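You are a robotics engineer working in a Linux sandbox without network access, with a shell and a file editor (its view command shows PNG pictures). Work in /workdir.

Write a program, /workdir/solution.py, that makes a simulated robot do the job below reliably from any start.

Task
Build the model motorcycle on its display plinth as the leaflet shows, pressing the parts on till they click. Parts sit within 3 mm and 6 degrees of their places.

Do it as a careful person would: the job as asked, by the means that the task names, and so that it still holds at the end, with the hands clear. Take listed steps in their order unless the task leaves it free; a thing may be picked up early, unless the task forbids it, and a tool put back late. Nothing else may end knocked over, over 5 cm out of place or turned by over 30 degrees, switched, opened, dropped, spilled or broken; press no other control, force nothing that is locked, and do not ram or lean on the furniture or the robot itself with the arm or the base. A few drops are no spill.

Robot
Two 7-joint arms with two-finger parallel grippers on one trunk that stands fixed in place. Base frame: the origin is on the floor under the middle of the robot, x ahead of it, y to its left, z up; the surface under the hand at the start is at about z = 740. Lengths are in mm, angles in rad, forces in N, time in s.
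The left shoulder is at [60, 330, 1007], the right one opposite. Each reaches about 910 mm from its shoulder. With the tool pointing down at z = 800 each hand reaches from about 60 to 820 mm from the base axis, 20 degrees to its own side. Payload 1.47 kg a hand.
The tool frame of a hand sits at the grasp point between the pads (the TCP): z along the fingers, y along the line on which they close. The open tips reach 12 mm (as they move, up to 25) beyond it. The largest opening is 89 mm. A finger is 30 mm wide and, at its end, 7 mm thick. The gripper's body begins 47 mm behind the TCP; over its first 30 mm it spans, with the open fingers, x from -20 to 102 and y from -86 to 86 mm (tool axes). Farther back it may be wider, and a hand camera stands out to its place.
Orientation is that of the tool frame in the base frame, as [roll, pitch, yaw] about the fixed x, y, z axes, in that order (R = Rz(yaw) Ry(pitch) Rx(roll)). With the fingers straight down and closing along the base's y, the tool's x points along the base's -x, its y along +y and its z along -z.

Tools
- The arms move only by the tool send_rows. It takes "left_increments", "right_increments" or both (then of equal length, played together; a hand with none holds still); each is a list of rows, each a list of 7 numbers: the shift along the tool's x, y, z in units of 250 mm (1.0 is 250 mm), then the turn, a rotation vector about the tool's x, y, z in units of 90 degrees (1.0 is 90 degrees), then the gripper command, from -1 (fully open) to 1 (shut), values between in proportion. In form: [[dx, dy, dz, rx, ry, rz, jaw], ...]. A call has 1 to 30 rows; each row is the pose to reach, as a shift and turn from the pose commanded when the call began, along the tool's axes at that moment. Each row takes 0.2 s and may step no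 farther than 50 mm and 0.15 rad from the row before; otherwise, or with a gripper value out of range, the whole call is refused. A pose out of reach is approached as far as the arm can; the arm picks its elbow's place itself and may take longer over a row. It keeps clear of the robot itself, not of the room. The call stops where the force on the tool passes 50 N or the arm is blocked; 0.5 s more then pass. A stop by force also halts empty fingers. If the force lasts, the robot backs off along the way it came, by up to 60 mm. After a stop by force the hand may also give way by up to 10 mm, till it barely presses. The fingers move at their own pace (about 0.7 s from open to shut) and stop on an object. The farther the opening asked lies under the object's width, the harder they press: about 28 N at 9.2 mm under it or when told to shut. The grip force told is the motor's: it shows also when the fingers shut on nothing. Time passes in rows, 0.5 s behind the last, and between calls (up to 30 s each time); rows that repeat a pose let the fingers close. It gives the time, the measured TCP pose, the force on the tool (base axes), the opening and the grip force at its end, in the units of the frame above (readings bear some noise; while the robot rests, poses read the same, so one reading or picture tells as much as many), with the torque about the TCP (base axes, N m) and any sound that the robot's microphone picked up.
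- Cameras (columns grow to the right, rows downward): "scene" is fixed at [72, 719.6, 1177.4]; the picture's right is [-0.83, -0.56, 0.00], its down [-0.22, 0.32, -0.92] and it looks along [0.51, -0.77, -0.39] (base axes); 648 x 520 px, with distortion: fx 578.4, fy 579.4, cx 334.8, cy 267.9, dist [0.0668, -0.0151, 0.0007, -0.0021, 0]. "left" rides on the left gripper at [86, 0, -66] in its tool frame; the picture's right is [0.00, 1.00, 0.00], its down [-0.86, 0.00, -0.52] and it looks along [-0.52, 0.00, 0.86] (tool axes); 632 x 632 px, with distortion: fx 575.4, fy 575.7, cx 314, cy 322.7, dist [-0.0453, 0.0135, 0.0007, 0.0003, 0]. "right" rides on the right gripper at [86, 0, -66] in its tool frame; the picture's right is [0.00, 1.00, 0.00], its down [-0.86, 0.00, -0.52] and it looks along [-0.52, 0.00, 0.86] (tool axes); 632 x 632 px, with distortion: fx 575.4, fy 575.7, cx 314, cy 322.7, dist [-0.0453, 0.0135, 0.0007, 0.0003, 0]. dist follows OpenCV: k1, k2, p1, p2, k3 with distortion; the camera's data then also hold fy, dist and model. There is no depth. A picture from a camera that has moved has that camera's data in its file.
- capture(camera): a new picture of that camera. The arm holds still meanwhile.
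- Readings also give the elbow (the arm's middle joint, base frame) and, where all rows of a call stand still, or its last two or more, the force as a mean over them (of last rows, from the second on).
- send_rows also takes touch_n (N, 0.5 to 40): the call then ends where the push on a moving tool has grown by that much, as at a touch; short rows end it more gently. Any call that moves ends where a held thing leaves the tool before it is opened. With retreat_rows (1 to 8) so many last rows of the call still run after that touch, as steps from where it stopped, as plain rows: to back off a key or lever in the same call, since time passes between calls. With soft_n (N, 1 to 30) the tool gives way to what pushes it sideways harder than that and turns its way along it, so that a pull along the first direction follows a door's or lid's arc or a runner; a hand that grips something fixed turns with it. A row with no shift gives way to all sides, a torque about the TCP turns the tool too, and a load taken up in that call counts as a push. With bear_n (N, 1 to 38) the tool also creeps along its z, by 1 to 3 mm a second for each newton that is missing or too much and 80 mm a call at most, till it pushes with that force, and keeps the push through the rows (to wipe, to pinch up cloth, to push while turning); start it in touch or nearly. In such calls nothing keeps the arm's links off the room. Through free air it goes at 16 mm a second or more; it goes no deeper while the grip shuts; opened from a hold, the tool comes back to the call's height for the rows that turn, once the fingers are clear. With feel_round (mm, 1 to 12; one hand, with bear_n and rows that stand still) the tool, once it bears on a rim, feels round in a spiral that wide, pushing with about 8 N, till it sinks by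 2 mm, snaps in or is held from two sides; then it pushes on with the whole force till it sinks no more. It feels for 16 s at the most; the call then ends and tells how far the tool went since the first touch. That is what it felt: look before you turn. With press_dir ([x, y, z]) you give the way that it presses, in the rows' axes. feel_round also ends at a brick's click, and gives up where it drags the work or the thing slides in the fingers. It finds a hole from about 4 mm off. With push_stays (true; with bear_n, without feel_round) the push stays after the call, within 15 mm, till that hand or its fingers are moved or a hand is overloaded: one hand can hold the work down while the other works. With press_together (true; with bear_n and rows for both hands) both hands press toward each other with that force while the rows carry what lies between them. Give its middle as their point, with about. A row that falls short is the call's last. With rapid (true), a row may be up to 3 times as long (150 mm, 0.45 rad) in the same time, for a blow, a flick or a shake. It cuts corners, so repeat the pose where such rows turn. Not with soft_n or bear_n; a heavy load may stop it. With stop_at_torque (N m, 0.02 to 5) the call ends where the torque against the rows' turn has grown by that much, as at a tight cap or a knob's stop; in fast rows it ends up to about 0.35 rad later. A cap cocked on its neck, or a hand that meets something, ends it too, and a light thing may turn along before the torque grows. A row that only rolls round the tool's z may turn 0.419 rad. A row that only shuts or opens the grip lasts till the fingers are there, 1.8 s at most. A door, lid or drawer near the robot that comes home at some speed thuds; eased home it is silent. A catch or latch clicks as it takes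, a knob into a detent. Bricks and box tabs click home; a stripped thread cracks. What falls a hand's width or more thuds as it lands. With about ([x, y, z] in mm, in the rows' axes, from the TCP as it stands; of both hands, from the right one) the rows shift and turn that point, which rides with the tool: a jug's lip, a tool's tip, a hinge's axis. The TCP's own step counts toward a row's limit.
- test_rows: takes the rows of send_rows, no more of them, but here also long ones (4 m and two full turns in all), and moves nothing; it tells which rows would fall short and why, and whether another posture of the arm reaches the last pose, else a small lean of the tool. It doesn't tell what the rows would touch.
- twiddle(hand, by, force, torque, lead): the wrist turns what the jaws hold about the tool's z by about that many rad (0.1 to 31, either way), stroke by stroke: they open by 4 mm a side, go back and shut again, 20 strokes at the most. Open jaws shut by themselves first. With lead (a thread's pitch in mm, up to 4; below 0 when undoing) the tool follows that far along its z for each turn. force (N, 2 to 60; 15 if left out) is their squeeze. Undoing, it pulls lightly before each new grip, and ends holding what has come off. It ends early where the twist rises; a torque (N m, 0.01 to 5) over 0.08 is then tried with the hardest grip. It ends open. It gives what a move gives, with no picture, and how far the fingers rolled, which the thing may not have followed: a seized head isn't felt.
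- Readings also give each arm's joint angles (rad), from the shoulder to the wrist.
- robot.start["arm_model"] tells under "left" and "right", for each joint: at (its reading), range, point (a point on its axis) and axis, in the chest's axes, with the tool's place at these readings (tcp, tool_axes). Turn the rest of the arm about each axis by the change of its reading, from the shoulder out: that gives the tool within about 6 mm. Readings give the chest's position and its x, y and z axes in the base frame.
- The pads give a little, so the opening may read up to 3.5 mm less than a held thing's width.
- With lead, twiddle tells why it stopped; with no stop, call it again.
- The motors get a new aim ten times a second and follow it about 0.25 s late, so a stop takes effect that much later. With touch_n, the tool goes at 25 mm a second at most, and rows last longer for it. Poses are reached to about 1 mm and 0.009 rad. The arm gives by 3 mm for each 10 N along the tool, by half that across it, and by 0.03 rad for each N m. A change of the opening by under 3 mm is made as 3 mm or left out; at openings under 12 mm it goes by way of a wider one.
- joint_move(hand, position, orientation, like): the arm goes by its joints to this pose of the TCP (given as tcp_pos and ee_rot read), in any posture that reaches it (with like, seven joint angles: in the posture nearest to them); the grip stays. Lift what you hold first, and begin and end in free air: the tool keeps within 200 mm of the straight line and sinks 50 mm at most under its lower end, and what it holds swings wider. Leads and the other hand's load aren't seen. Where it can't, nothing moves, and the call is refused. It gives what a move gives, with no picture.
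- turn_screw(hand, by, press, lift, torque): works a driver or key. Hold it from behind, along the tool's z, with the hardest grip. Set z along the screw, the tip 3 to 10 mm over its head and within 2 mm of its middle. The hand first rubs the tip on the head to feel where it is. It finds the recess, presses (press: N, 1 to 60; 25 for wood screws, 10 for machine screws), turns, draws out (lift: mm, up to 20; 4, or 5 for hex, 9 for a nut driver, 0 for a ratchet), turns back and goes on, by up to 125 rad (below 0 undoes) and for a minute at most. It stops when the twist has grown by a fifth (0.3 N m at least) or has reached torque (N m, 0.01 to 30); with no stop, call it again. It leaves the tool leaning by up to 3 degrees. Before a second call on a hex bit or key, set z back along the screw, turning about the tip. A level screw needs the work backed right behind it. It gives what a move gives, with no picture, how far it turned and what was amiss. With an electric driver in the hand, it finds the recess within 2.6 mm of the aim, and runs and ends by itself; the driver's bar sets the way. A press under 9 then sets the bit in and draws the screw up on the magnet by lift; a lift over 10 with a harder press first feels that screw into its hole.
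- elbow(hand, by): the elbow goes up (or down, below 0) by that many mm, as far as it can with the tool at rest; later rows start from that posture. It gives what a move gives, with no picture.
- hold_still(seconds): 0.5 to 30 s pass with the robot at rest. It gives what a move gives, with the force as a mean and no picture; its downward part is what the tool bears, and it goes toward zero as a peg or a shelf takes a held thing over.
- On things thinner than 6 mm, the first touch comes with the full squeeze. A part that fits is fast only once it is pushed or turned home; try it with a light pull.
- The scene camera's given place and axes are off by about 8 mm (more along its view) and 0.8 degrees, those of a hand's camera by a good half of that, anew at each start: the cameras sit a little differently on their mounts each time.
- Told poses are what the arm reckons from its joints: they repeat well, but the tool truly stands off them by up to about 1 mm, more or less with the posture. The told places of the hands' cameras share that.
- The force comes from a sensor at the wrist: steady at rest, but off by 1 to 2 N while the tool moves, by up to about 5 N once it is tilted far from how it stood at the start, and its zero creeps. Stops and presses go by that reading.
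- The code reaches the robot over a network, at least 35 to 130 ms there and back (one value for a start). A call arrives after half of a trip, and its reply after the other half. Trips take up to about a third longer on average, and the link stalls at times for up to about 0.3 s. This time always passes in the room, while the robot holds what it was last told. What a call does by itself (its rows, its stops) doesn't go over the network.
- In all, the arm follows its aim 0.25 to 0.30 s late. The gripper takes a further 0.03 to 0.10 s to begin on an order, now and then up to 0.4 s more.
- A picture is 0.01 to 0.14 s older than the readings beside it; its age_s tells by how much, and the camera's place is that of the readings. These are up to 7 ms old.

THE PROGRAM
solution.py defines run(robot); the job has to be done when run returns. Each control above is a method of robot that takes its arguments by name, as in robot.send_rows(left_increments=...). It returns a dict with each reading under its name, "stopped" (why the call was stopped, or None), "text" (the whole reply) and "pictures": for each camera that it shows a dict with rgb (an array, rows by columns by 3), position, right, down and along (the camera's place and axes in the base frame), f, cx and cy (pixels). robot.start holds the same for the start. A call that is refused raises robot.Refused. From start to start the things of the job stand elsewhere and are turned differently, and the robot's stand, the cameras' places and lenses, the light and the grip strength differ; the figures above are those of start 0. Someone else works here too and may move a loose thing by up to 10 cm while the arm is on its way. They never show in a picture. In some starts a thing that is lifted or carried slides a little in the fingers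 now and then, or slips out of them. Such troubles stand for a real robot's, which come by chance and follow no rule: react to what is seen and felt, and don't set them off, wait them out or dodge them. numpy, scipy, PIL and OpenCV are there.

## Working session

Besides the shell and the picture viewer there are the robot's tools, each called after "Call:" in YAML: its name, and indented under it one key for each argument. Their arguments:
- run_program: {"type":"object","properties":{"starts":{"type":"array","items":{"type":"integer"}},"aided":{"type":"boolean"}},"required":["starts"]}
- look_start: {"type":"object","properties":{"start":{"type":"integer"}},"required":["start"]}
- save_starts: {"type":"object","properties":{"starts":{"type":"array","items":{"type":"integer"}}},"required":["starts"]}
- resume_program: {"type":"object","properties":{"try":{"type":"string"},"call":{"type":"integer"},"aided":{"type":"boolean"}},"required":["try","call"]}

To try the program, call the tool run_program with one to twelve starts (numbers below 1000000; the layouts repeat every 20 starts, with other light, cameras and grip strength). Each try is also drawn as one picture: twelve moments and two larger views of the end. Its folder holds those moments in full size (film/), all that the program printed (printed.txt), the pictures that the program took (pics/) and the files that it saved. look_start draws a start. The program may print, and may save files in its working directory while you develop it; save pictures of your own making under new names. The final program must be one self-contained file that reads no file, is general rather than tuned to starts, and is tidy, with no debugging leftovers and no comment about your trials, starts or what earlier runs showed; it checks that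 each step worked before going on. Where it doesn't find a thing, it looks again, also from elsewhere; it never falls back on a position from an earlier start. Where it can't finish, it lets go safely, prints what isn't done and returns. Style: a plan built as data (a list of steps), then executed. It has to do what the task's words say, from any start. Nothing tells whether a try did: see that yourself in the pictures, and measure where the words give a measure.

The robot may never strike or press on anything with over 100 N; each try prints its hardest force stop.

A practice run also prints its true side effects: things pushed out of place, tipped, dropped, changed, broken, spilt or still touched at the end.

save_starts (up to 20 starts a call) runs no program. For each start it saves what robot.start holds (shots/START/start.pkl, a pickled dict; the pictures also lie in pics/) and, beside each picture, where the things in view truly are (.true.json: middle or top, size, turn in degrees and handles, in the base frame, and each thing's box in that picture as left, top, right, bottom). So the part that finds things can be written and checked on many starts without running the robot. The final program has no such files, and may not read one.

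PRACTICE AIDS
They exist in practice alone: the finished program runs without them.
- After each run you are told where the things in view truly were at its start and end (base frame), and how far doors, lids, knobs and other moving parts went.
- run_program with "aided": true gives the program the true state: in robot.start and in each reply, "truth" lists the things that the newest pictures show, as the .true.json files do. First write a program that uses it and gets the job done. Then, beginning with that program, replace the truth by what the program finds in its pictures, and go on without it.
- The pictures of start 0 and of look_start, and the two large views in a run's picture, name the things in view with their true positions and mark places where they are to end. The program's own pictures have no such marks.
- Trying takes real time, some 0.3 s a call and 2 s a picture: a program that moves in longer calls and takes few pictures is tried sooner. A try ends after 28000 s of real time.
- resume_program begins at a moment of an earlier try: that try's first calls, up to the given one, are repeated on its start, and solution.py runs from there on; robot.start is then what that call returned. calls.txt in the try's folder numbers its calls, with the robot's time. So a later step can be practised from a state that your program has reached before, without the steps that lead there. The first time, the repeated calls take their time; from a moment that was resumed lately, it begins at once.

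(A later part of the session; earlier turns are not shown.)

```bash
cd /workdir; cat src/a_geom.py src/b_models.py
```

```text
import re
from collections import Counter, namedtuple
from contextlib import suppress
from functools import lru_cache
from itertools import islice, product, takewhile

import cv2
import numpy as np
from scipy.spatial import ConvexHull
from scipy.spatial.transform import Rotation

# ---------------------------------------------------------------- poses (4 x 4, mm)

X, Y, Z = np.eye(3)


def pose(R=np.eye(3), p=(0, 0, 0)):
    T = np.eye(4)
    T[:3, :3], T[:3, 3] = R, p
    return T


def shift(x, y=None, z=None):
    return pose(p=x if y is None else (x, y, z))


def turn(axis, degrees):
    return pose(Rotation.from_rotvec(np.asarray(axis, float) * np.radians(degrees)).as_matrix())


def inv(T):
    return pose(T[:3, :3].T, -T[:3, :3].T @ T[:3, 3])


def apply(T, points):
    return np.asarray(points, float) @ T[:3, :3].T + T[:3, 3]


def from_twist(v):
    return pose(Rotation.from_rotvec(v[3:]).as_matrix(), v[:3])


def to_twist(T):
    return np.r_[T[:3, 3], Rotation.from_matrix(T[:3, :3]).as_rotvec()]


def apart(A, B):
    """Distance (mm) and angle (degrees) between two poses."""
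    v = to_twist(inv(A) @ B)
    return np.linalg.norm(v[:3]), np.degrees(np.linalg.norm(v[3:]))


def near(A, B, distance, degrees):
    return bool(np.all(np.less(apart(A, B), (distance, degrees))))


def line(A, B, step=40, extra=0):
    """Evenly spaced poses from A (left out) to B: z swings the short way, the rest (and extra degrees) is a roll about it."""
    axis = np.cross(A[:3, 2], B[:3, 2])
    swing = np.degrees(np.arctan2(np.linalg.norm(axis), A[:3, 2] @ B[:3, 2]))
    roll = np.degrees(to_twist(inv(turn(unit(axis), swing) @ A) @ B)[5]) + extra
    n = int(np.ceil(max(1, apart(A, B)[0] / step, np.hypot(swing, roll) / 8)))
    return [pose((turn(unit(axis), t * swing) @ A @ turn(Z, t * roll))[:3, :3], (A + t * (B - A))[:3, 3])
            for t in np.linspace(0, 1, n + 1)[1:]]


def about(point, T):
    return shift(point) @ T @ inv(shift(point))


def slant(T):
    """How far (degrees) the z axis is from pointing straight down."""
    return np.degrees(np.arccos(np.clip(-T[..., 2, 2], -1, 1)))


def unit(v):
    v = np.asarray(v, float)
    return v / np.maximum(np.linalg.norm(v, axis=-1, keepdims=True), 1e-12)


def facing(z, x=None):
    """A frame with the given z axis, its x axis as near as can be to the given one."""
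    z = unit(z)
    if x is None or np.linalg.norm(np.cross(z, x)) < 1e-3:
        x = X if abs(z[0]) < 0.9 else Y
    y = unit(np.cross(z, x))
    return pose(np.c_[np.cross(y, z), y, z])


DOWN = facing(-Z, -X)


# ---------------------------------------------------------------- solids: lists of (paint, corners of a convex body)

def hull(paint, points):
    return [(paint, np.array(points, float))]


def outline(x0, x1, y0, y1, r):
    """Corners of a rectangle that is rounded with radius r."""
    if not r:
        return [(x0, y0), (x1, y0), (x1, y1), (x0, y1)]
    centres = [(x1 - r, y1 - r), (x0 + r, y1 - r), (x0 + r, y0 + r), (x1 - r, y0 + r)]
    return [(x + r * np.cos(a), y + r * np.sin(a)) for k, (x, y) in enumerate(centres)
            for a in np.radians(90 * k + np.array([0, 30, 60, 90]))]


def box(paint, x0, x1, y0, y1, z0, z1, r=0):
    return hull(paint, [(x, y, z) for x, y in outline(x0, x1, y0, y1, r) for z in (z0, z1)])


def slab(paint, x0, x1, half, z0, z1, r=0):
    return box(paint, x0, x1, -half, half, z0, z1, r)


def cushion(paint, x0, x1, half, z0, z1, r, top, foot):
    """A slab whose upper and lower edges are rounded as well."""
    levels = [(z0, foot), (z0 + 0.3 * foot, 0.3 * foot), (z0 + foot, 0)]
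    levels += [(z1 - top * (1 - np.sin(a)), top * (1 - np.cos(a))) for a in np.radians([0, 30, 60, 90])]
    return hull(paint, [(x, y, z) for z, d in levels
                        for x, y in outline(x0 + d, x1 - d, d - half, half - d, max(r - d, 0.3))])


def lathe(paint, base, axis, profile, n=16):
    """A round body; profile lists (distance along the axis, radius)."""
    w = unit(axis)
    u = unit(np.cross(w, Y if abs(w[1]) < 0.9 else Z))
    a = np.arange(n) * 2 * np.pi / n
    ring = np.outer(np.cos(a), u) + np.outer(np.sin(a), np.cross(w, u))
    return hull(paint, np.vstack([np.asarray(base) + h * w + r * ring for h, r in profile]))


def tube(paint, r, *path):
    path = np.array(path, float)
    return [s for a, b in zip(path, path[1:])
            for s in lathe(paint, a, b - a, [(0, r), (np.linalg.norm(b - a), r)], 12)]


def peg(paint, base, r, h, axis=Z):
    return lathe(paint, base, axis, [(0, r), (h - 1.1 * r, r), (h, 0.45 * r)], 12)


def disc(paint, z0, z1, r):
    return lathe(paint, (0, 0, 0), Z, [(z0, r), (z1, r)], 24)


def hole(x, y, z, r):
    return lathe('hole', (x, y, z), Z, [(-0.02, r), (0.02, r)], 12)


def prism(paint, y0, y1, *section):
    return hull(paint, [(x, y, z) for x, z in section for y in (y0, y1)])


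def arch(paint, x, z, first, last, section, n):
    """A mudguard round the axis at x, z between two angles; section lists (half width, radius)."""
    a = np.radians(np.linspace(first, last, n + 1))
    return [s for ends in zip(a, a[1:]) for s in
            hull(paint, [(x + r * np.cos(t), k * y, z + r * np.sin(t)) for t in ends for y, r in section for k in (1, -1)])]


def moved(solids, T):
    return [(paint, apply(T, points)) for paint, points in solids]


def pair(solids):
    return solids + [(paint, points * [1, -1, 1]) for paint, points in solids]


def ends(solids):
    return solids + [(paint, points * [-1, 1, 1]) for paint, points in solids]


class Shape:
    """A rigid union of convex solids, with points along the edges that a camera may see."""

    def __init__(self, solids):
        self.paints = [paint for paint, _ in solids]
        self.corners = [points for _, points in solids]
        self.planes, rows, first = [], [], 0
        for k, points in enumerate(self.corners):
            exact = ConvexHull(points)
            self.planes.append(np.unique(np.round(exact.equations, 4), axis=0))
            for f, (corners, others) in enumerate(zip(exact.simplices, exact.neighbors)):
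                for c, g in enumerate(others):
                    n, m = exact.equations[f, :3], exact.equations[g, :3]
                    if g > f and n @ m < 0.9999:
                        i, j = np.delete(corners, c)
                        rows.append((k, first + i, first + j, *n, *m))
            first += len(points)
        rows = np.array(rows)
        self.vertices = V = np.vstack(self.corners)
        self.centres = np.array([(c.min(0) + c.max(0)) / 2 for c in self.corners])
        self.radii = np.array([np.linalg.norm(c - m, axis=1).max() for c, m in zip(self.corners, self.centres)])
        self.low, self.high = V.min(0), V.max(0)
        self.middle = (self.low + self.high) / 2
        self.radius = np.linalg.norm(V - self.middle, axis=1).max()
        i, j = rows[:, 1].astype(int), rows[:, 2].astype(int)
        length = np.linalg.norm(V[j] - V[i], axis=1)
        count = np.ceil(length / max(0.8, self.radius / 200)).astype(int)
        edge = np.repeat(np.arange(len(rows)), count)
        t = (np.concatenate([np.arange(c) for c in count]) + 0.5) / count[edge]
        points = V[i[edge]] + t[:, None] * (V[j] - V[i])[edge]
        solid = rows[edge, 0].astype(int)
        keep = np.ones(len(points), bool)
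        paints = np.array(self.paints)[solid]
        for k, planes in enumerate(self.planes):
            near = np.nonzero((np.linalg.norm(points - self.centres[k], axis=1) < self.radii[k] + 1) & (solid != k))[0]
            depth = (points[near] @ planes[:, :3].T + planes[:, 3]).max(1)
            keep[near[depth < np.where(paints[near] == self.paints[k], 0.1, -0.2)]] = False
        edge = edge[keep]
        self.points, self.paint, self.solid = points[keep], paints[keep], solid[keep]
        self.blend = i[edge], j[edge], t[keep]  #dev
        self.cloud = np.vstack([V, self.points])
        self.cloud = self.cloud[np.unique(np.round(self.cloud / 2), axis=0, return_index=True)[1]]
        self.step = (length / count)[edge]
        self.tangent = unit(V[j] - V[i])[edge]
        self.face, self.other_face = rows[edge, 3:6], rows[edge, 6:9]
        self.crease = (self.face * self.other_face).sum(1) < 0.45

    def hides(self, eye, points):
        """Which points lie behind this shape as seen from the eye (all in the shape's frame)."""
        hidden = np.zeros(len(points), bool)
        rays = points - eye
        reach = np.linalg.norm(rays, axis=1)
        rays = rays / reach[:, None]
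        to = self.centres - eye
        along = rays @ to.T
        close = ((to ** 2).sum(1) - along ** 2 < self.radii ** 2) & (along - self.radii < reach[:, None])
        for k in np.nonzero(close.any(0))[0]:
            some = np.nonzero(close[:, k] & ~hidden)[0]
            planes = self.planes[k]
            a = planes[:, :3] @ eye + planes[:, 3] + 0.15
            b = points[some] @ planes[:, :3].T + planes[:, 3] + 0.15
            t = a / np.where(np.abs(a - b) < 1e-9, 1e-9, a - b)
            enter = np.where(a > 0, np.where(b < 0, t, 2), 0).max(1)
            leave = np.where((a <= 0) & (b > 0), t, 1).min(1)
            hidden[some[enter < leave]] = True
        return hidden

    def clearance(self, points, within=30):
        """Roughly how far each point (in the shape's frame) lies outside the shape; below 0 inside."""
        gap = np.full(len(points), float(within))
        close = np.linalg.norm(points[:, None] - self.centres, axis=2) < self.radii + within
        for k in np.nonzero(close.any(0))[0]:
            some, planes = np.nonzero(close[:, k])[0], self.planes[k]
            gap[some] = np.minimum(gap[some], (points[some] @ planes[:, :3].T + planes[:, 3]).max(1))
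        return gap

    def rests(self, twins):
        """The turns in which the shape can lie on a flat top; twins are those that leave it the same."""
        outer = ConvexHull(self.vertices)
        volumes = [ConvexHull(corners).volume for corners in self.corners]
        spokes = self.vertices[outer.vertices] - np.average([corners.mean(0) for corners in self.corners], 0, volumes)
        downs = []
        for down in sorted(outer.equations[:, :3], key=lambda down: (spokes @ down).max()):
            rocked = unit(apply(facing(down), [(0.1 * np.cos(a), 0.1 * np.sin(a), 1) for a in np.arange(12) * np.pi / 6]))
            if ((spokes @ down).max() < (spokes @ rocked.T).max(0).min() + 0.15
                    and all(twin[:3, :3] @ down @ other < 0.97 for other in downs for twin in twins)):
                downs.append(down)
        return [DOWN @ inv(facing(down)) for down in downs]

    def depths(self, frame, axis):
        """Where lines along the frame's y, through a square grid over its z and x, enter and leave the shape."""
        near, far = np.full((2, len(axis), len(axis)), [[[999]], [[-999]]], np.float32)
        for planes, corners in zip(self.planes, self.corners):
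            x, _, z = apply(inv(frame), corners).T
            cells = np.ix_((axis >= z.min()) & (axis <= z.max()), (axis >= x.min()) & (axis <= x.max()))
            a, b, c, d = (planes @ frame).T
            b = np.where(np.abs(b) < 1e-6, 1e-6, b)
            y = -(a * axis[cells[1]][..., None] + c * axis[cells[0]][..., None] + d) / b
            enter, leave = y[..., b < 0].max(-1), y[..., b > 0].min(-1)
            near[cells] = np.minimum(near[cells], np.where(enter < leave, enter, 999))
            far[cells] = np.maximum(far[cells], np.where(enter < leave, leave, -999))
        return near, far


def gap(some, others, within=15):
    """The least distance between two lists of (shape, pose); below 0 where they overlap."""
    least = within
    for a, A in some:
        for b, B in others:
            if np.linalg.norm(apply(A, a.middle) - apply(B, b.middle)) < a.radius + b.radius + within:
                for body, points in ((a, apply(inv(A) @ B, b.cloud)), (b, apply(inv(B) @ A, a.cloud))):
                    points = points[((points > body.low - within) & (points < body.high + within)).all(1)]
                    if len(points):
                        least = min(least, body.clearance(points, within).min())
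    return least


# ---------------------------------------------------------------- the kit (x to the motorcycle's front, z up)

def chock(paint, x, z, half):
    ramp = prism(paint, -half - 4, half + 4, (16, 0), (37, 0), (37, 11.5), (34, 11.5))
    wall = hull(paint, [(u, half + y, w) for u in (-19, 19) for y, w in ((0, 0), (4, 0), (4, 21), (2, 21), (0, 15.3))])
    return moved(ends(ramp) + pair(wall), shift(x, 0, z))


def wheel(tread, shoulder, half, axle):
    tyre = [(-half, 46.9), (-shoulder, 51.85), (-tread, 53.6), (tread, 53.6), (shoulder, 51.85), (half, 46.9)]
    return moved(lathe('rubber', (0, 0, 0), Y, tyre, 48) + tube('chrome', 2.2, (0, -axle, 0), (0, axle, 0)), shift(0, 0, 53.2))


def rounded(paint, rim, levels):
    """A body that is symmetric in y: its rim (x, half width), scaled and shifted at each level."""
    return hull(paint, [(x * long + ahead, side * y * wide, z) for z, long, wide, ahead in levels
                        for side in (1, -1) for x, y in rim])


TABLE = box('table', -900, 900, -500, 500, -40, -6)
BOARD = box('wood', -440, 440, -250, 100, -6, 0)
PLINTH = (slab('walnut', -204.5, 204.5, 51.4, 0, 16, 1.5) + box('brass', -34, 34, -48, -39.1, 16, 16.4)
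          + slab('black', -62, -33, 32, 16, 36) + slab('black', 16, 46, 32, 16, 36)
          + peg('chrome', (-40, 0, 36), 3, 13.6) + peg('chrome', (24, 0, 36), 3, 13.6)
          + chock('black', -136, 16, 15.4) + chock('black', 136, 16, 12.4))
STANDS = [
    moved(chock('stand', 0, 0, 15.4), shift(-320, 60, 0)),
    moved(chock('stand', 0, 0, 12.4), shift(320, 60, 0)),
    moved(slab('stand', -78.85, -68.85, 5, 0, 8) + slab('stand', 62.15, 72.15, 5, 0, 30), shift(338.15, -85, 0)),
    moved(slab('stand', -55.2, -45.2, 5, 0, 107) + slab('stand', 5.8, 15.8, 14, 0, 10)
          + tube('stand', 2.2, (10.8, -23, 12), (10.8, 23, 12)), shift(350.2, -13, 0)),
    moved(slab('stand', -4.7, 4.8, 13.9, 0, 8) + pair(box('stand', -27.8, -16, 52.2, 58, 0, 27.9)), shift(384.7, -180, 0)),
    moved(slab('stand', -9, 10.3, 5, 0, 8), shift(269.5, -185, 0)),
]
LEAFLET = moved(prism('paper', -420, 420, (130, -6), (310, 330), (450, 330), (450, -6)), turn(Z, 90))

WIDE_WHEEL = wheel(8.2, 11.8, 14.55, 24)
NARROW_WHEEL = wheel(5.2, 8.8, 11.6, 22)
FRAME = (slab('black', -40.2, 75.8, 21, 0, 4) + hole(-10.2, 0, 4, 3.1) + hole(53.8, 0, 4, 3.1)
         + box('black', -38.2, 15.8, -42, -20.9, 0, 4, 2.5)
         + peg('black', (-30.2, -28.8, 4), 2, 6) + peg('black', (7.8, -28.8, 4), 2, 6)
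         + slab('black', -52.2, -27.2, 23.5, 66, 70, 2.5) + lathe('black', (-33.2, 0, 70), Z, [(0, 5), (2, 5)])
         + peg('black', (-33.2, 0, 72), 2, 5.8)
         + slab('black', 101.9, 113.7, 7, 87, 94, 1.5) + peg('black', (107.8, 0, 94), 2, 6)
         + pair(box('black', 41.8, 77.8, 20.9, 36, 0.7, 4, 4.5) + peg('black', (-47.2, 9, 70), 2, 6)
                + tube('black', 2.3, (-37.2, 21.5, 3), (-37.2, 21.5, 66.5))
                + tube('black', 2.3, (-50.05, 21.5, 67.25), (-97.75, 21.5, 40.2))
                + tube('black', 2.3, (-36.7, 21.5, 2.3), (-97.1, 21.5, 33))
                + box('black', -113.7, -98.7, 19.3, 22.8, 36.3, 41) + box('black', -113.7, -109.3, 19.3, 22.8, 26.3, 37)
                + box('black', -103.1, -98.7, 19.3, 22.8, 26.3, 37)
                + tube('black', 2.4, (74.1, 18, 3.5), (81.7, 17.1, 15.8), (106.7, 5, 87))))
ENGINE = (slab('alloy', -44.8, 43, 18, 0, 9.6, 1.5) + cushion('alloy', -44.8, -9.2, 18, 7, 33.2, 3.5, 3, 1)
          + lathe('alloy', (17.05, 0, 18), Y, [(-18, 19.2), (-15, 21.9), (15, 21.9), (18, 19.2)], 24)
          + moved(ends(moved(lathe('alloy', (0, 0, 0), Z, [(-14, 12.6), (0, 12.6)], 24) + peg('alloy', (0, 0, 0), 3, 12.4),
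                             shift(14.5, 0, 38.5) @ turn(Y, 22.5))), shift(17.05, 0, 0))
          + hull('chrome', np.vstack([lathe('chrome', (x, 0, 18.3), Y, [(17, r), (21.5, r), (24, r - 2)])[0][1]
                                      for x, r in ((-27.4, 10.9), (16.05, 9.2))]))
          + lathe('chrome', (17.05, 0, 20.7), Y, [(-17, 10.9), (-21, 9.6), (-22, 8)])
          + box('chrome', -38.2, -15.4, -20.5, -17, 11.4, 28.7))
ENGINE = [(paint, np.maximum(points, (-99, -99, 0))) for paint, points in ENGINE]
FIN_PITCH = 2.66
CYLINDER = (disc('black', 0.5, 32.4, 9.8) + hole(0, 0, 0, 3.4) + disc('alloy', 0, 1, 12.2) + disc('alloy', 31.9, 32.9, 13.9)
            + [s for k in range(1, 12) for s in disc('fins', FIN_PITCH * k, 1 + FIN_PITCH * k, 12.2 if k < 8 else 13.9)]
            + lathe('chrome', (0, 0, 0), Z, [(32.9, 12.5), (36.2, 12.1), (38.2, 10.8), (39.7, 8)], 24))
EXHAUST = (box('black', -23.6, 26, -4.05, 11.8, 0, 6.5, 1.5) + hole(-17.8, 7.7, 6.5, 2.1) + hole(20.2, 7.7, 6.5, 2.1)
           + tube('chrome', 4.65, (-97.3, -0.4, 11.9), (-7.7, -0.4, 11.9)) + tube('chrome', 4.65, (-85.75, -0.4, 21.4), (-7.8, -0.4, 21.4))
           + tube('chrome', 2.8, (-9, -0.4, 11.9), (80, -0.3, 12.5), (88.7, 0.2, 17.6), (93.8, 2.7, 45.9), (82.9, 16.9, 60.15))
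           + tube('chrome', 2.8, (-9, -0.4, 21.4), (2.1, 0.2, 20.8), (8.1, -0.2, 24.65), (12.2, 2.3, 50.2), (18.2, 17.8, 62.4)))
BACKBONE = (slab('black', -79.85, -44, 9, 15.1, 18.7, 1.5) + slab('black', -79.85, -67, 9, 8, 15.1, 1.5)
            + peg('black', (-74.85, 0, 18.7), 2, 6) + peg('black', (-56.85, 0, 18.7), 2, 6)
            + tube('black', 2.7, (-43.8, 0, 17.6), (-30.9, 0, 33.5), (62, 0, 34.8))
            + slab('black', -22.85, 45.15, 7, 32, 38, 2) + peg('black', (-10.85, 0, 38), 2, 6) + peg('black', (35.15, 0, 38), 2, 6)
            + slab('black', 60.15, 74.15, 7, 30, 37, 1.5) + tube('black', 4.9, (75.2, 0, 39.6), (64.6, 0, 59.35))
            + slab('black', 57.15, 71.15, 7, 59, 65, 2.5) + peg('black', (64.15, 0, 65), 2, 6))
FENDER = (arch('blue', -1.3, -7.3, 31.8, 173.7, [(18, 50.9), (17.2, 55.2), (14.2, 57.7), (5, 59.6)], 14)
          + slab('blue', 45.65, 63.65, 14, 29, 35, 1.5) + slab('blue', -9.35, 24.65, 8, 44, 54)
          + peg('blue', (-3.35, 0, 54), 2, 6) + peg('blue', (18.65, 0, 54), 2, 6)
          + moved(cushion('red', -5.8, 5.8, 8.7, -3, 7.65, 2, 2, 0.5), shift(-53.8, 0, 18.2) @ turn(Y, -65))
          + pair(hole(57.65, 9, 35, 2.1) + box('black', -35.35, 24.65, 26.3, 49, 0, 3, 2) + box('black', -9, -2.4, 19.7, 28, 0, 3)
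                 + peg('black', (-21.35, 40, 3), 2, 6) + peg('black', (10.65, 40, 3), 2, 6)
                 + tube('chrome', 1.5, (-33, 22.3, 35.2), (31, 22.3, 35.2))
                 + tube('chrome', 1.4, (-27.7, 22.3, 35.2), (-27.7, 27.7, 24), (-27.7, 27.7, 3))
                 + tube('chrome', 1.4, (18.8, 22.3, 35.2), (18.8, 27.7, 24), (18.8, 27.7, 3))))
SADDLE = rounded('leather', [(-28.4, 5), (-27.55, 13.8), (-22.9, 21.5), (-17.4, 24.7), (-9, 25.05), (-1, 24.2), (7, 20.6),
                             (22.6, 11), (26.45, 6.9), (27.8, 2)],
                 [(0, 1, 1, 0), (7, 1, 1, 0), (10, 0.95, 0.95, 0), (12.3, 0.8, 0.8, 0)]) + hole(2, 0, 0, 2.2) + hole(20, 0, 0, 2.2)
TANK = (rounded('blue', [(-40.9, 5), (-39.2, 8.4), (-33.5, 13.6), (-26, 17.7), (-17, 21.9), (-6, 26), (6, 26.9), (17.5, 27),
                         (27, 24.5), (35.9, 19.9), (40, 11.2), (41, 3)],
                [(0, 1.03, 1.01, 0), (7, 1, 1, 0), (13.6, 0.937, 0.972, 2.2), (20.5, 0.782, 0.837, 3.9), (24, 0.605, 0.644, 7),
                 (25.5, 0.3, 0.25, 9)])
        + cushion('chrome', -14, 27, 4.1, 21, 26.2, 1.5, 1.5, 0.3) + hole(-22.5, 0, 0, 2.2) + hole(23.5, 0, 0, 2.2)
        + pair(lathe('chrome', (19.9, 14, 18), Z, [(0, 3.9), (8.7, 3.9), (9.7, 2.4)])))
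FORK = (slab('chrome', -56.2, -36.2, 23, 107, 113, 4.5) + hole(-50.2, 0, 113, 2.2)
        + slab('chrome', -29.5, -21.4, 22, 77, 82, 2) + slab('chrome', -21.4, -2.2, 7, 77, 82, 1.5)
        + peg('chrome', (-17.2, 0, 82), 2, 6) + peg('chrome', (-7.2, 0, 82), 2, 6)
        + arch('blue', 10.8, 12, 39.5, 132.3, [(14.5, 51.8), (14, 54.9), (11.5, 57.2), (4, 58.7)], 9)
        + pair(peg('chrome', (-42.2, 9, 113), 2, 6) + tube('chrome', 2.9, (-41.3, 19, 107.4), (-12.7, 19, 56))
               + tube('alloy', 4.1, (-12.7, 19, 56), (6.9, 19, 20.6)) + box('alloy', 3.3, 18.3, 17.3, 20.8, 14.3, 19)
               + box('alloy', 3.3, 7.7, 17.3, 20.8, 4.3, 15) + box('alloy', 13.9, 18.3, 17.3, 20.8, 4.3, 15)))
HANDLEBAR = (slab('black', -4.9, 5.5, 13.9, 8, 14, 1.5) + tube('chrome', 2, (0, -19, 21.8), (0, 19, 21.8))
             + pair(hole(0.4, 9, 14, 2.1) + tube('chrome', 1.6, (0, 3.2, 14), (0, 3.2, 22))
                    + tube('chrome', 2, (0, 19, 21.8), (-10.8, 40.4, 31.1), (-15.9, 46.7, 31.1))
                    + tube('black', 3.2, (-15.9, 46.7, 31.1), (-26.9, 62, 31.1))
                    + tube('chrome', 0.9, (-10, 40.5, 32), (-6.8, 43.8, 46.3))
                    + lathe('chrome', (-7.3, 45, 51.2), X, [(-0.8, 5.3), (0.8, 5.3)])))
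LAMP = (slab('chrome', -8.7, 10, 6, 8, 14, 1.5)
        + lathe('chrome', (0, 0, 27.85), X, [(-12.8, 1), (-10.5, 6), (-7, 9.9), (1, 13.2), (9.7, 14), (11.9, 10.9), (13.5, 5)], 24))
PANNIER = (slab('leather', -28.1, 28.1, 9.5, 0, 28, 4.4) + cushion('leather', -28.4, 28.4, 10.2, 27.9, 38.2, 5, 8, 0.3)
           + ends(hole(16, 0, 0, 2.2) + pair(box('strap', 11.8, 16.15, 9, 9.9, 12.1, 32.2) + box('chrome', 11.1, 16.9, 9, 10.4, 17.2, 21.25))))
PAD = cushion('leather', -24, 24, 16, 0, 12, 8, 5.4, 0.6) + ends(hole(11, 0, 0, 2.2))
```

```bash
cd /workdir; cat src/c_view.py src/d_hand.py
```

```text
# ---------------------------------------------------------------- pictures

class View:
    """One picture with its lens."""

    def __init__(self, picture):
        self.rgb = np.asarray(picture['rgb'])[..., :3]
        self.smooth = cv2.GaussianBlur(self.rgb.astype(np.float32), (0, 0), 0.7)
        self.f = np.array([picture['f'], picture.get('fy', picture['f'])])
        self.centre = np.array([picture['cx'], picture['cy']])
        self.dist = np.array(picture.get('dist', np.zeros(5)), float)
        u, _, v = np.linalg.svd(np.array([picture['right'], picture['down'], picture['along']], float).T)
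        self.told = pose(u @ v, picture['position'])
        self.size = np.array(self.rgb.shape[1::-1])

    def project(self, points):
        """Pixels of points given in the camera's frame."""
        x, y = np.clip(points[..., :2] / np.maximum(points[..., 2:], 1), -1.5, 1.5).reshape(-1, 2).T
        k1, k2, p1, p2, k3 = self.dist
        r = x * x + y * y
        g = 1 + r * (k1 + r * (k2 + r * k3))
        u = x * g + 2 * p1 * x * y + p2 * (r + 2 * x * x)
        v = y * g + p1 * (r + 2 * y * y) + 2 * p2 * x * y
        return (np.c_[u, v] * self.f + self.centre).reshape(points.shape[:-1] + (2,))

    def inside(self, pixels, margin=3):
        return ((pixels > margin) & (pixels < self.size - 1 - margin)).all(-1)

    def area(self, shape, T):
        """How many pixels the outline of a shape at pose T (camera frame) encloses."""
        return 1 + cv2.contourArea(cv2.convexHull(np.float32(self.project(apply(T, shape.vertices)))))

    def edges(self, shape, T, others, spacing=3.0, margin=3, coarse=False):
        """Visible edge points of a shape at pose T (camera frame); others are (shape, pose) that may hide them.

        Returns their indices in the shape, their pixels, the outward normals in the picture and the
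        change of each pixel along its normal for a shift of the point (camera frame).
        Cooling fins are left out where they can't be told apart."""
        rays = inv(T)[:3, 3] - shape.points
        front, other = (rays * shape.face).sum(1), (rays * shape.other_face).sum(1)
        pick = np.nonzero(((front > 0) != (other > 0)) | (shape.crease & (front > 0)))[0]
        points = apply(T, shape.points[pick])
        pixels = self.project(points)
        along = self.project(points + 0.1 * shape.tangent[pick] @ T[:3, :3].T) - pixels
        run = np.cumsum(np.linalg.norm(along, axis=1) * 10 * shape.step[pick]) // spacing
        keep = np.nonzero((np.diff(run, prepend=-1) > 0) & self.inside(pixels, margin) & (points[:, 2] > 20))[0]
        for body, B in others:
            if len(keep):
                keep = keep[~body.hides(inv(B)[:3, 3], apply(inv(B), points[keep]))]
        pick, points, pixels = pick[keep], points[keep], pixels[keep]
        normal = unit(along[keep, ::-1] * [1, -1])
        slope = np.c_[normal * self.f, -(normal * self.f * points[:, :2]).sum(1) / points[:, 2]] / points[:, 2:]
        outward = np.where((slope * ((shape.face + shape.other_face)[pick] @ T[:3, :3].T)).sum(1) < 0, -1, 1)[:, None]
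        blurred = coarse | (np.abs(slope @ T[:3, 2]) < 1.4) | (np.abs(unit(points) @ T[:3, 2]) > 0.8)
        keep = ~(blurred & shape.crease[pick] & (shape.paint[pick] == 'fins'))
        return pick[keep], pixels[keep], (normal * outward)[keep], (slope * outward)[keep]

    def steps(self, pixels, normal, reach):
        """The colour steps along each normal, within reach pixels: their offsets and strengths (0 to 1)."""
        offsets = np.arange(-reach - 2, reach + 3, dtype=np.float32)
        line = pixels[:, None] + offsets[:, None] * normal[:, None]
        colour = sum(cv2.remap(self.smooth, (line + k * normal[:, None, ::-1] * [1, -1]).astype(np.float32), None,
                               cv2.INTER_LINEAR, borderMode=cv2.BORDER_REPLICATE) for k in (-1.5, 0, 1.5)) / 3
        rise = np.linalg.norm(colour[:, 2:] - colour[:, :-2], axis=2)
        before, peak, after = rise[:, :-2], rise[:, 1:-1], rise[:, 2:]
        contrast = peak / (colour[:, 2:-2].mean(2) + 40)
        strength = np.where((peak > before) & (peak >= after), contrast ** 2 / (contrast ** 2 + 0.2 ** 2), 0)
        where = offsets[2:-2] + 0.5 * (before - after) / np.minimum(before - 2 * peak + after, -1e-3)
        best = np.argsort(-strength, axis=1)[:, :4]
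        return np.take_along_axis(where, best, 1).clip(-reach - 1, reach + 1), np.take_along_axis(strength, best, 1)

    def ridges(self, slack):
        """For eight directions of the normal: how clearly (0 to 1) such an edge passes within slack pixels of each pixel."""
        gx, gy = (cv2.Sobel(self.smooth, cv2.CV_32F, *order) / 4 for order in ((1, 0), (0, 1)))
        angle = np.arctan2(2 * (gx * gy).sum(2), (gx * gx - gy * gy).sum(2))
        contrast = (gx * gx + gy * gy).sum(2) / (self.smooth.mean(2) + 40) ** 2
        strength = contrast / (contrast + 0.25 ** 2)
        maps = [strength * (0.5 + 0.5 * np.cos(angle - k * np.pi / 4)) ** 5 for k in range(8)]
        disc = cv2.getStructuringElement(cv2.MORPH_ELLIPSE, (2 * round(slack) + 1,) * 2)
        maps = np.array([cv2.GaussianBlur(cv2.dilate(m, disc), (0, 0), 1 + slack / 2) for m in maps])
        return (1.3 * (maps - 0.8 * maps.mean(0))).clip(0, 1)


def direction(normal):
    return np.round(np.arctan2(normal[:, 1], normal[:, 0]) * 8 / np.pi).astype(int) % 8


def match(where, strength, expected, spread):
    """Softly assign each edge point to the colour steps near its expected offset: (offset, weight)."""
    like = strength * np.exp(-0.5 * ((where - expected[:, None]) / spread) ** 2)
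    total = like.sum(1)
    return (like * where).sum(1) / (total + 1e-9), total / (total + 0.25)


# ---------------------------------------------------------------- the hands

OPEN = 88.9
FINGER = (slab('hand', -15.3, 15.3, 3.6, -39, 0) + box('hand', -8, 8, 3, 10, -43, -6.5)
          + box('hand', -14.5, 14.5, -1.6, 15.5, -51, -36) + tube('hand', 8, (-12, 22.4, -58), (12, 22.4, -58)))
FINGER, FINGER_SHADOW = (Shape(moved([(paint, p + margin * np.sign(p - p.mean(0))) for paint, p in FINGER], shift(0, 3.6, 0)))
                         for margin in (0, 0.8))
KNUCKLE = Shape(hull('hand', [(x, y, z) for x in (-7, 7) for y, z in ((0, -6), (54, 19), (41, 45), (0, 6))]))
PALM = Shape(hull('hand', [(a * x, b * 52, z) for x, z in ((22, -47), (33, -150)) for a in (1, -1) for b in (1, -1)])
             + slab('hand', -49, -28, 15, -117, -84) + tube('hand', 46, (0, 0, -150), (0, 0, -290))
             + prism('hand', -16, 16, (61, -84), (88, -62), (102, -84), (75, -103)) + tube('hand', 6, (30, 0, -120), (70, 0, -92)))


def tip(width):
    """How far the fingertips reach beyond the TCP at this opening."""
    return np.sqrt(55 ** 2 - (width / 2 - 9) ** 2) - 30


def gripper(T, width, finger=FINGER):
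    """The gripper at the pose T as a list of (shape, pose), the fingers first."""
    sides = [T, T @ turn(Z, 180)]
    swing = turn(X, 40.15 - np.degrees(np.arcsin((width / 2 - 9) / 55)))
    return ([(finger, S @ shift(0, width / 2, tip(width))) for S in sides]
            + [(KNUCKLE, S @ shift(0, 35, -88) @ swing) for S in sides] + [(PALM, T)])


class Trouble(Exception):
    """Something didn't go as it should."""


class Stuck(Exception):
    """The job can't go on."""


class Link:
    """The robot, with its latest readings and the sounds of the clips so far."""

    def __init__(self, robot):
        self.robot, self.reply, self.sounds = robot, robot.start, []

    def ask(self, name, **arguments):
        try:
            reply = getattr(self.robot, name)(**arguments)
        except self.robot.Refused as refusal:
            raise Trouble(f'{name} was refused: {refusal}') from refusal
        self.sounds += re.findall('snap|pop', str(reply.get('heard')))
        return reply

    def call(self, name, **arguments):
        """Moves the robot; returns why it was stopped, if it was."""
        self.reply = self.ask(name, **arguments)
        return self.reply['stopped']


class Hand:
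    """One arm. Its poses are those of the TCP in the board's frame."""

    def __init__(self, link, side):
        self.link, self.side, self.sign = link, side, 1 if side == 'left' else -1
        self.other = None
        self.jaw, self.load, self.load_width, self.setbacks = -1.0, None, 0, 0
        self.flex = np.zeros(3)                     # how far the arm gives under its present push
        self.site = self.mean_site = np.eye(4)      # the board in the base frame: as seen last, and on the whole
        self.last_look = np.eye(4), np.eye(4)       # the tool's told pose at the last look, and how far it truly stood off it
        start = link.robot.start
        self.told_mount = self.mount = inv(self.told) @ View(start['pictures'][side]).told     # the camera on the tool
        model = start['arm_model'][side]
        chest = pose(np.transpose(start['chest axes']), start['chest position'])
        self.pivots, self.axes = apply(chest, model['point']), unit(model['axis']) @ chest[:3, :3].T
        self.rest, self.limits = np.array(model['at']), np.array([*model['range'][:6], (-99, 99)])
        self.rest_tool = chest @ pose(Rotation.from_matrix(np.transpose(model['tool_axes'])).as_matrix(), model['tcp'])
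        self.spin = np.sign(self.axes[6] @ self.rest_tool[:3, 2])

    def read(self, name):
        return np.array(self.link.reply[f'{self.side}_{name}'])

    @property
    def told(self):
        return pose(Rotation.from_euler('xyz', self.read('ee_rot')).as_matrix(), self.read('tcp_pos'))

    @property
    def tool(self):
        return inv(self.site) @ self.told

    @property
    def width(self):
        return float(self.read('width'))

    @property
    def force(self):
        return self.read('wrist_force') @ self.site[:3, :3]

    @property
    def shoulder(self):
        return apply(inv(self.site), self.pivots[1])

    def bodies(self, T):
        """The gripper and what it holds, with the tool at T."""
        return gripper(T, self.width) + ([(self.load.shape, T @ self.load.pose)] if self.load else [])

    def view(self, picture=None):
        view = View(picture or self.link.ask('capture', camera=self.side)['pictures'][self.side])
        view.hand, view.width, view.told = self, self.width, view.told @ inv(self.told_mount)
        view.error = self.last_look[1] if near(view.told, self.last_look[0], 130, 10) else np.eye(4)
        view.other = inv(self.other.tool) @ self.tool, self.other.width
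        return view

    def forward(self, joints):
        """The tool's pose (base frame) at these joint angles, and its Jacobian."""
        R, p, pivots, axes = np.eye(3), np.zeros(3), np.zeros((7, 3)), np.zeros((7, 3))
        for k, step in enumerate(Rotation.from_rotvec(self.axes * (joints - self.rest)[:, None]).as_matrix()):
            pivots[k], axes[k] = R @ self.pivots[k] + p, R @ self.axes[k]
            R = R @ step
            p = pivots[k] - R @ self.pivots[k]
        T = pose(R, p) @ self.rest_tool
        return T, np.c_[np.cross(axes, T[:3, 3] - pivots) / 300, axes].T

    def follow(self, path, joints):
        """The joint angles at the end of a path, or None where it leaves the arm's reach. The last joint is taken to be endless."""
        for goal in path:
            goal = self.site @ goal
            for _ in range(12):
                T, J = self.forward(joints)
                miss = np.r_[(goal - T)[:3, 3] / 300, Rotation.from_matrix(goal[:3, :3] @ T[:3, :3].T).as_rotvec()]
                if np.abs(miss).max() < 0.005:
                    break
                ease = 1 - ((joints - self.limits.mean(1)) / np.ptp(self.limits, axis=1) * 2) ** 6 * 0.95
                step = ease * (J.T @ np.linalg.solve(J * ease @ J.T + 1e-3 * np.eye(6), miss))
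                joints = np.clip(joints + step, self.limits[:, 0] + 0.05, self.limits[:, 1] - 0.05)
            else:
                return None
        return joints

    def strain(self, T, spare=10):
        """How awkward it is for the wrist to be at T; inf unless the arm gets there and back with some to spare."""
        T = shift(spare * unit((T[:3, 3] - self.shoulder) * [1, 1, 0])) @ T
        beyond = [T, T @ shift(0, 0, -40 - 3 * spare), shift(0, 0, 45 + 5 * spare) @ T]
        joints = self.follow(line(inv(self.site) @ self.rest_tool, T, 60)[::2] + beyond, self.rest)
        roll = np.inf if joints is None else np.arccos(np.cos(joints[6]))
        return 100 * max(0, roll - 1.6) if roll < np.pi - 0.02 * spare else np.inf

    def reaches(self, T, spare=10):
        return self.strain(T, spare) < np.inf

    def can_go(self, path):
        """Asks the robot whether the arm would get along a path."""
        rows = self.rows(path[::-1 - len(path) // 30][::-1])
        with suppress(Trouble):
            return 'fall short' not in self.link.ask('test_rows', **rows)['text']
        return False

    def rows(self, path):
        back = inv(self.tool)
        rows = [[*map(float, to_twist(back @ T) / np.repeat([250, np.pi / 2], 3)), self.jaw] for T in path]
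        return {f'{self.side}_increments': rows}

    def send(self, path, **options):
        """Runs through the poses; returns why it was stopped, if it was."""
        self.flex = np.zeros(3)
        for k in range(0, len(path), 19):
            lead = line(self.tool, path[k], 49)
            if len(lead) > 2:
                return 'the arm fell short'
            stopped = self.link.call('send_rows', **self.rows(lead + path[k + 1:k + 19]), **options)
            self.check_load()
            if stopped:
                return stopped
        return None

    def unwind(self, T):
        """Rises, and goes to T by the joints, into the plainest posture."""
        self.go(shift(0, 0, max(0, 330 - self.tool[2, 3])) @ self.tool)
        like = self.follow(line(inv(self.site) @ self.rest_tool, T), self.rest)
        like = self.rest if like is None else np.r_[like[:6], np.angle(np.exp(1j * like[6]))]
        T = self.site @ T
        self.link.call('joint_move', hand=self.side, position=T[:3, 3].tolist(), like=like.tolist(),
                       orientation=Rotation.from_matrix(T[:3, :3]).as_euler('xyz').tolist())
        self.check_load()

    def check_load(self):
        if self.load and self.width < max(self.load_width - 2.5, 1.2):
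            self.link.call('send_rows', **self.rows([self.tool] * 2))
            self.load_width = self.width
            if self.width < 1.2:
                part = self.let_go()
                part.known = False
                raise Trouble(f'the {part.name} slipped out of the fingers')

    def go(self, goal, step=40, **options):
        return self.send(line(self.tool, goal, step), **options)

    def push(self, path):
        """Runs through the poses against something firm."""
        flex = self.flex
        if not self.send(path):
            self.flex = flex + (self.tool - path[-1])[:3, 3]

    def ease_off(self):
        """Takes a push off the way it came, so that the tool doesn't drag at the work."""
        if self.flex.any():
            self.send([shift(share * self.flex) @ self.tool for share in (0.3, 0.65, 1)])

    def set_jaw(self, width):
        self.jaw = float(np.clip(1 - 2 * width / OPEN, -1, 1))

    def spread(self, width):
        self.set_jaw(width)
        for _ in range(3):
            self.send([self.tool] * 2)
            if self.width > width - 3.5 if width else self.read('finger_force') > 15:
                return

    def take(self, part):
        part.pose, part.hand, part.base = inv(self.tool) @ part.place, self, None
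        self.load, self.load_width, self.setbacks = part, self.width, 0

    def let_go(self):
        part, self.load = self.load, None
        if part.hand is self:
            part.pose, part.hand = part.place, None
        return part
```

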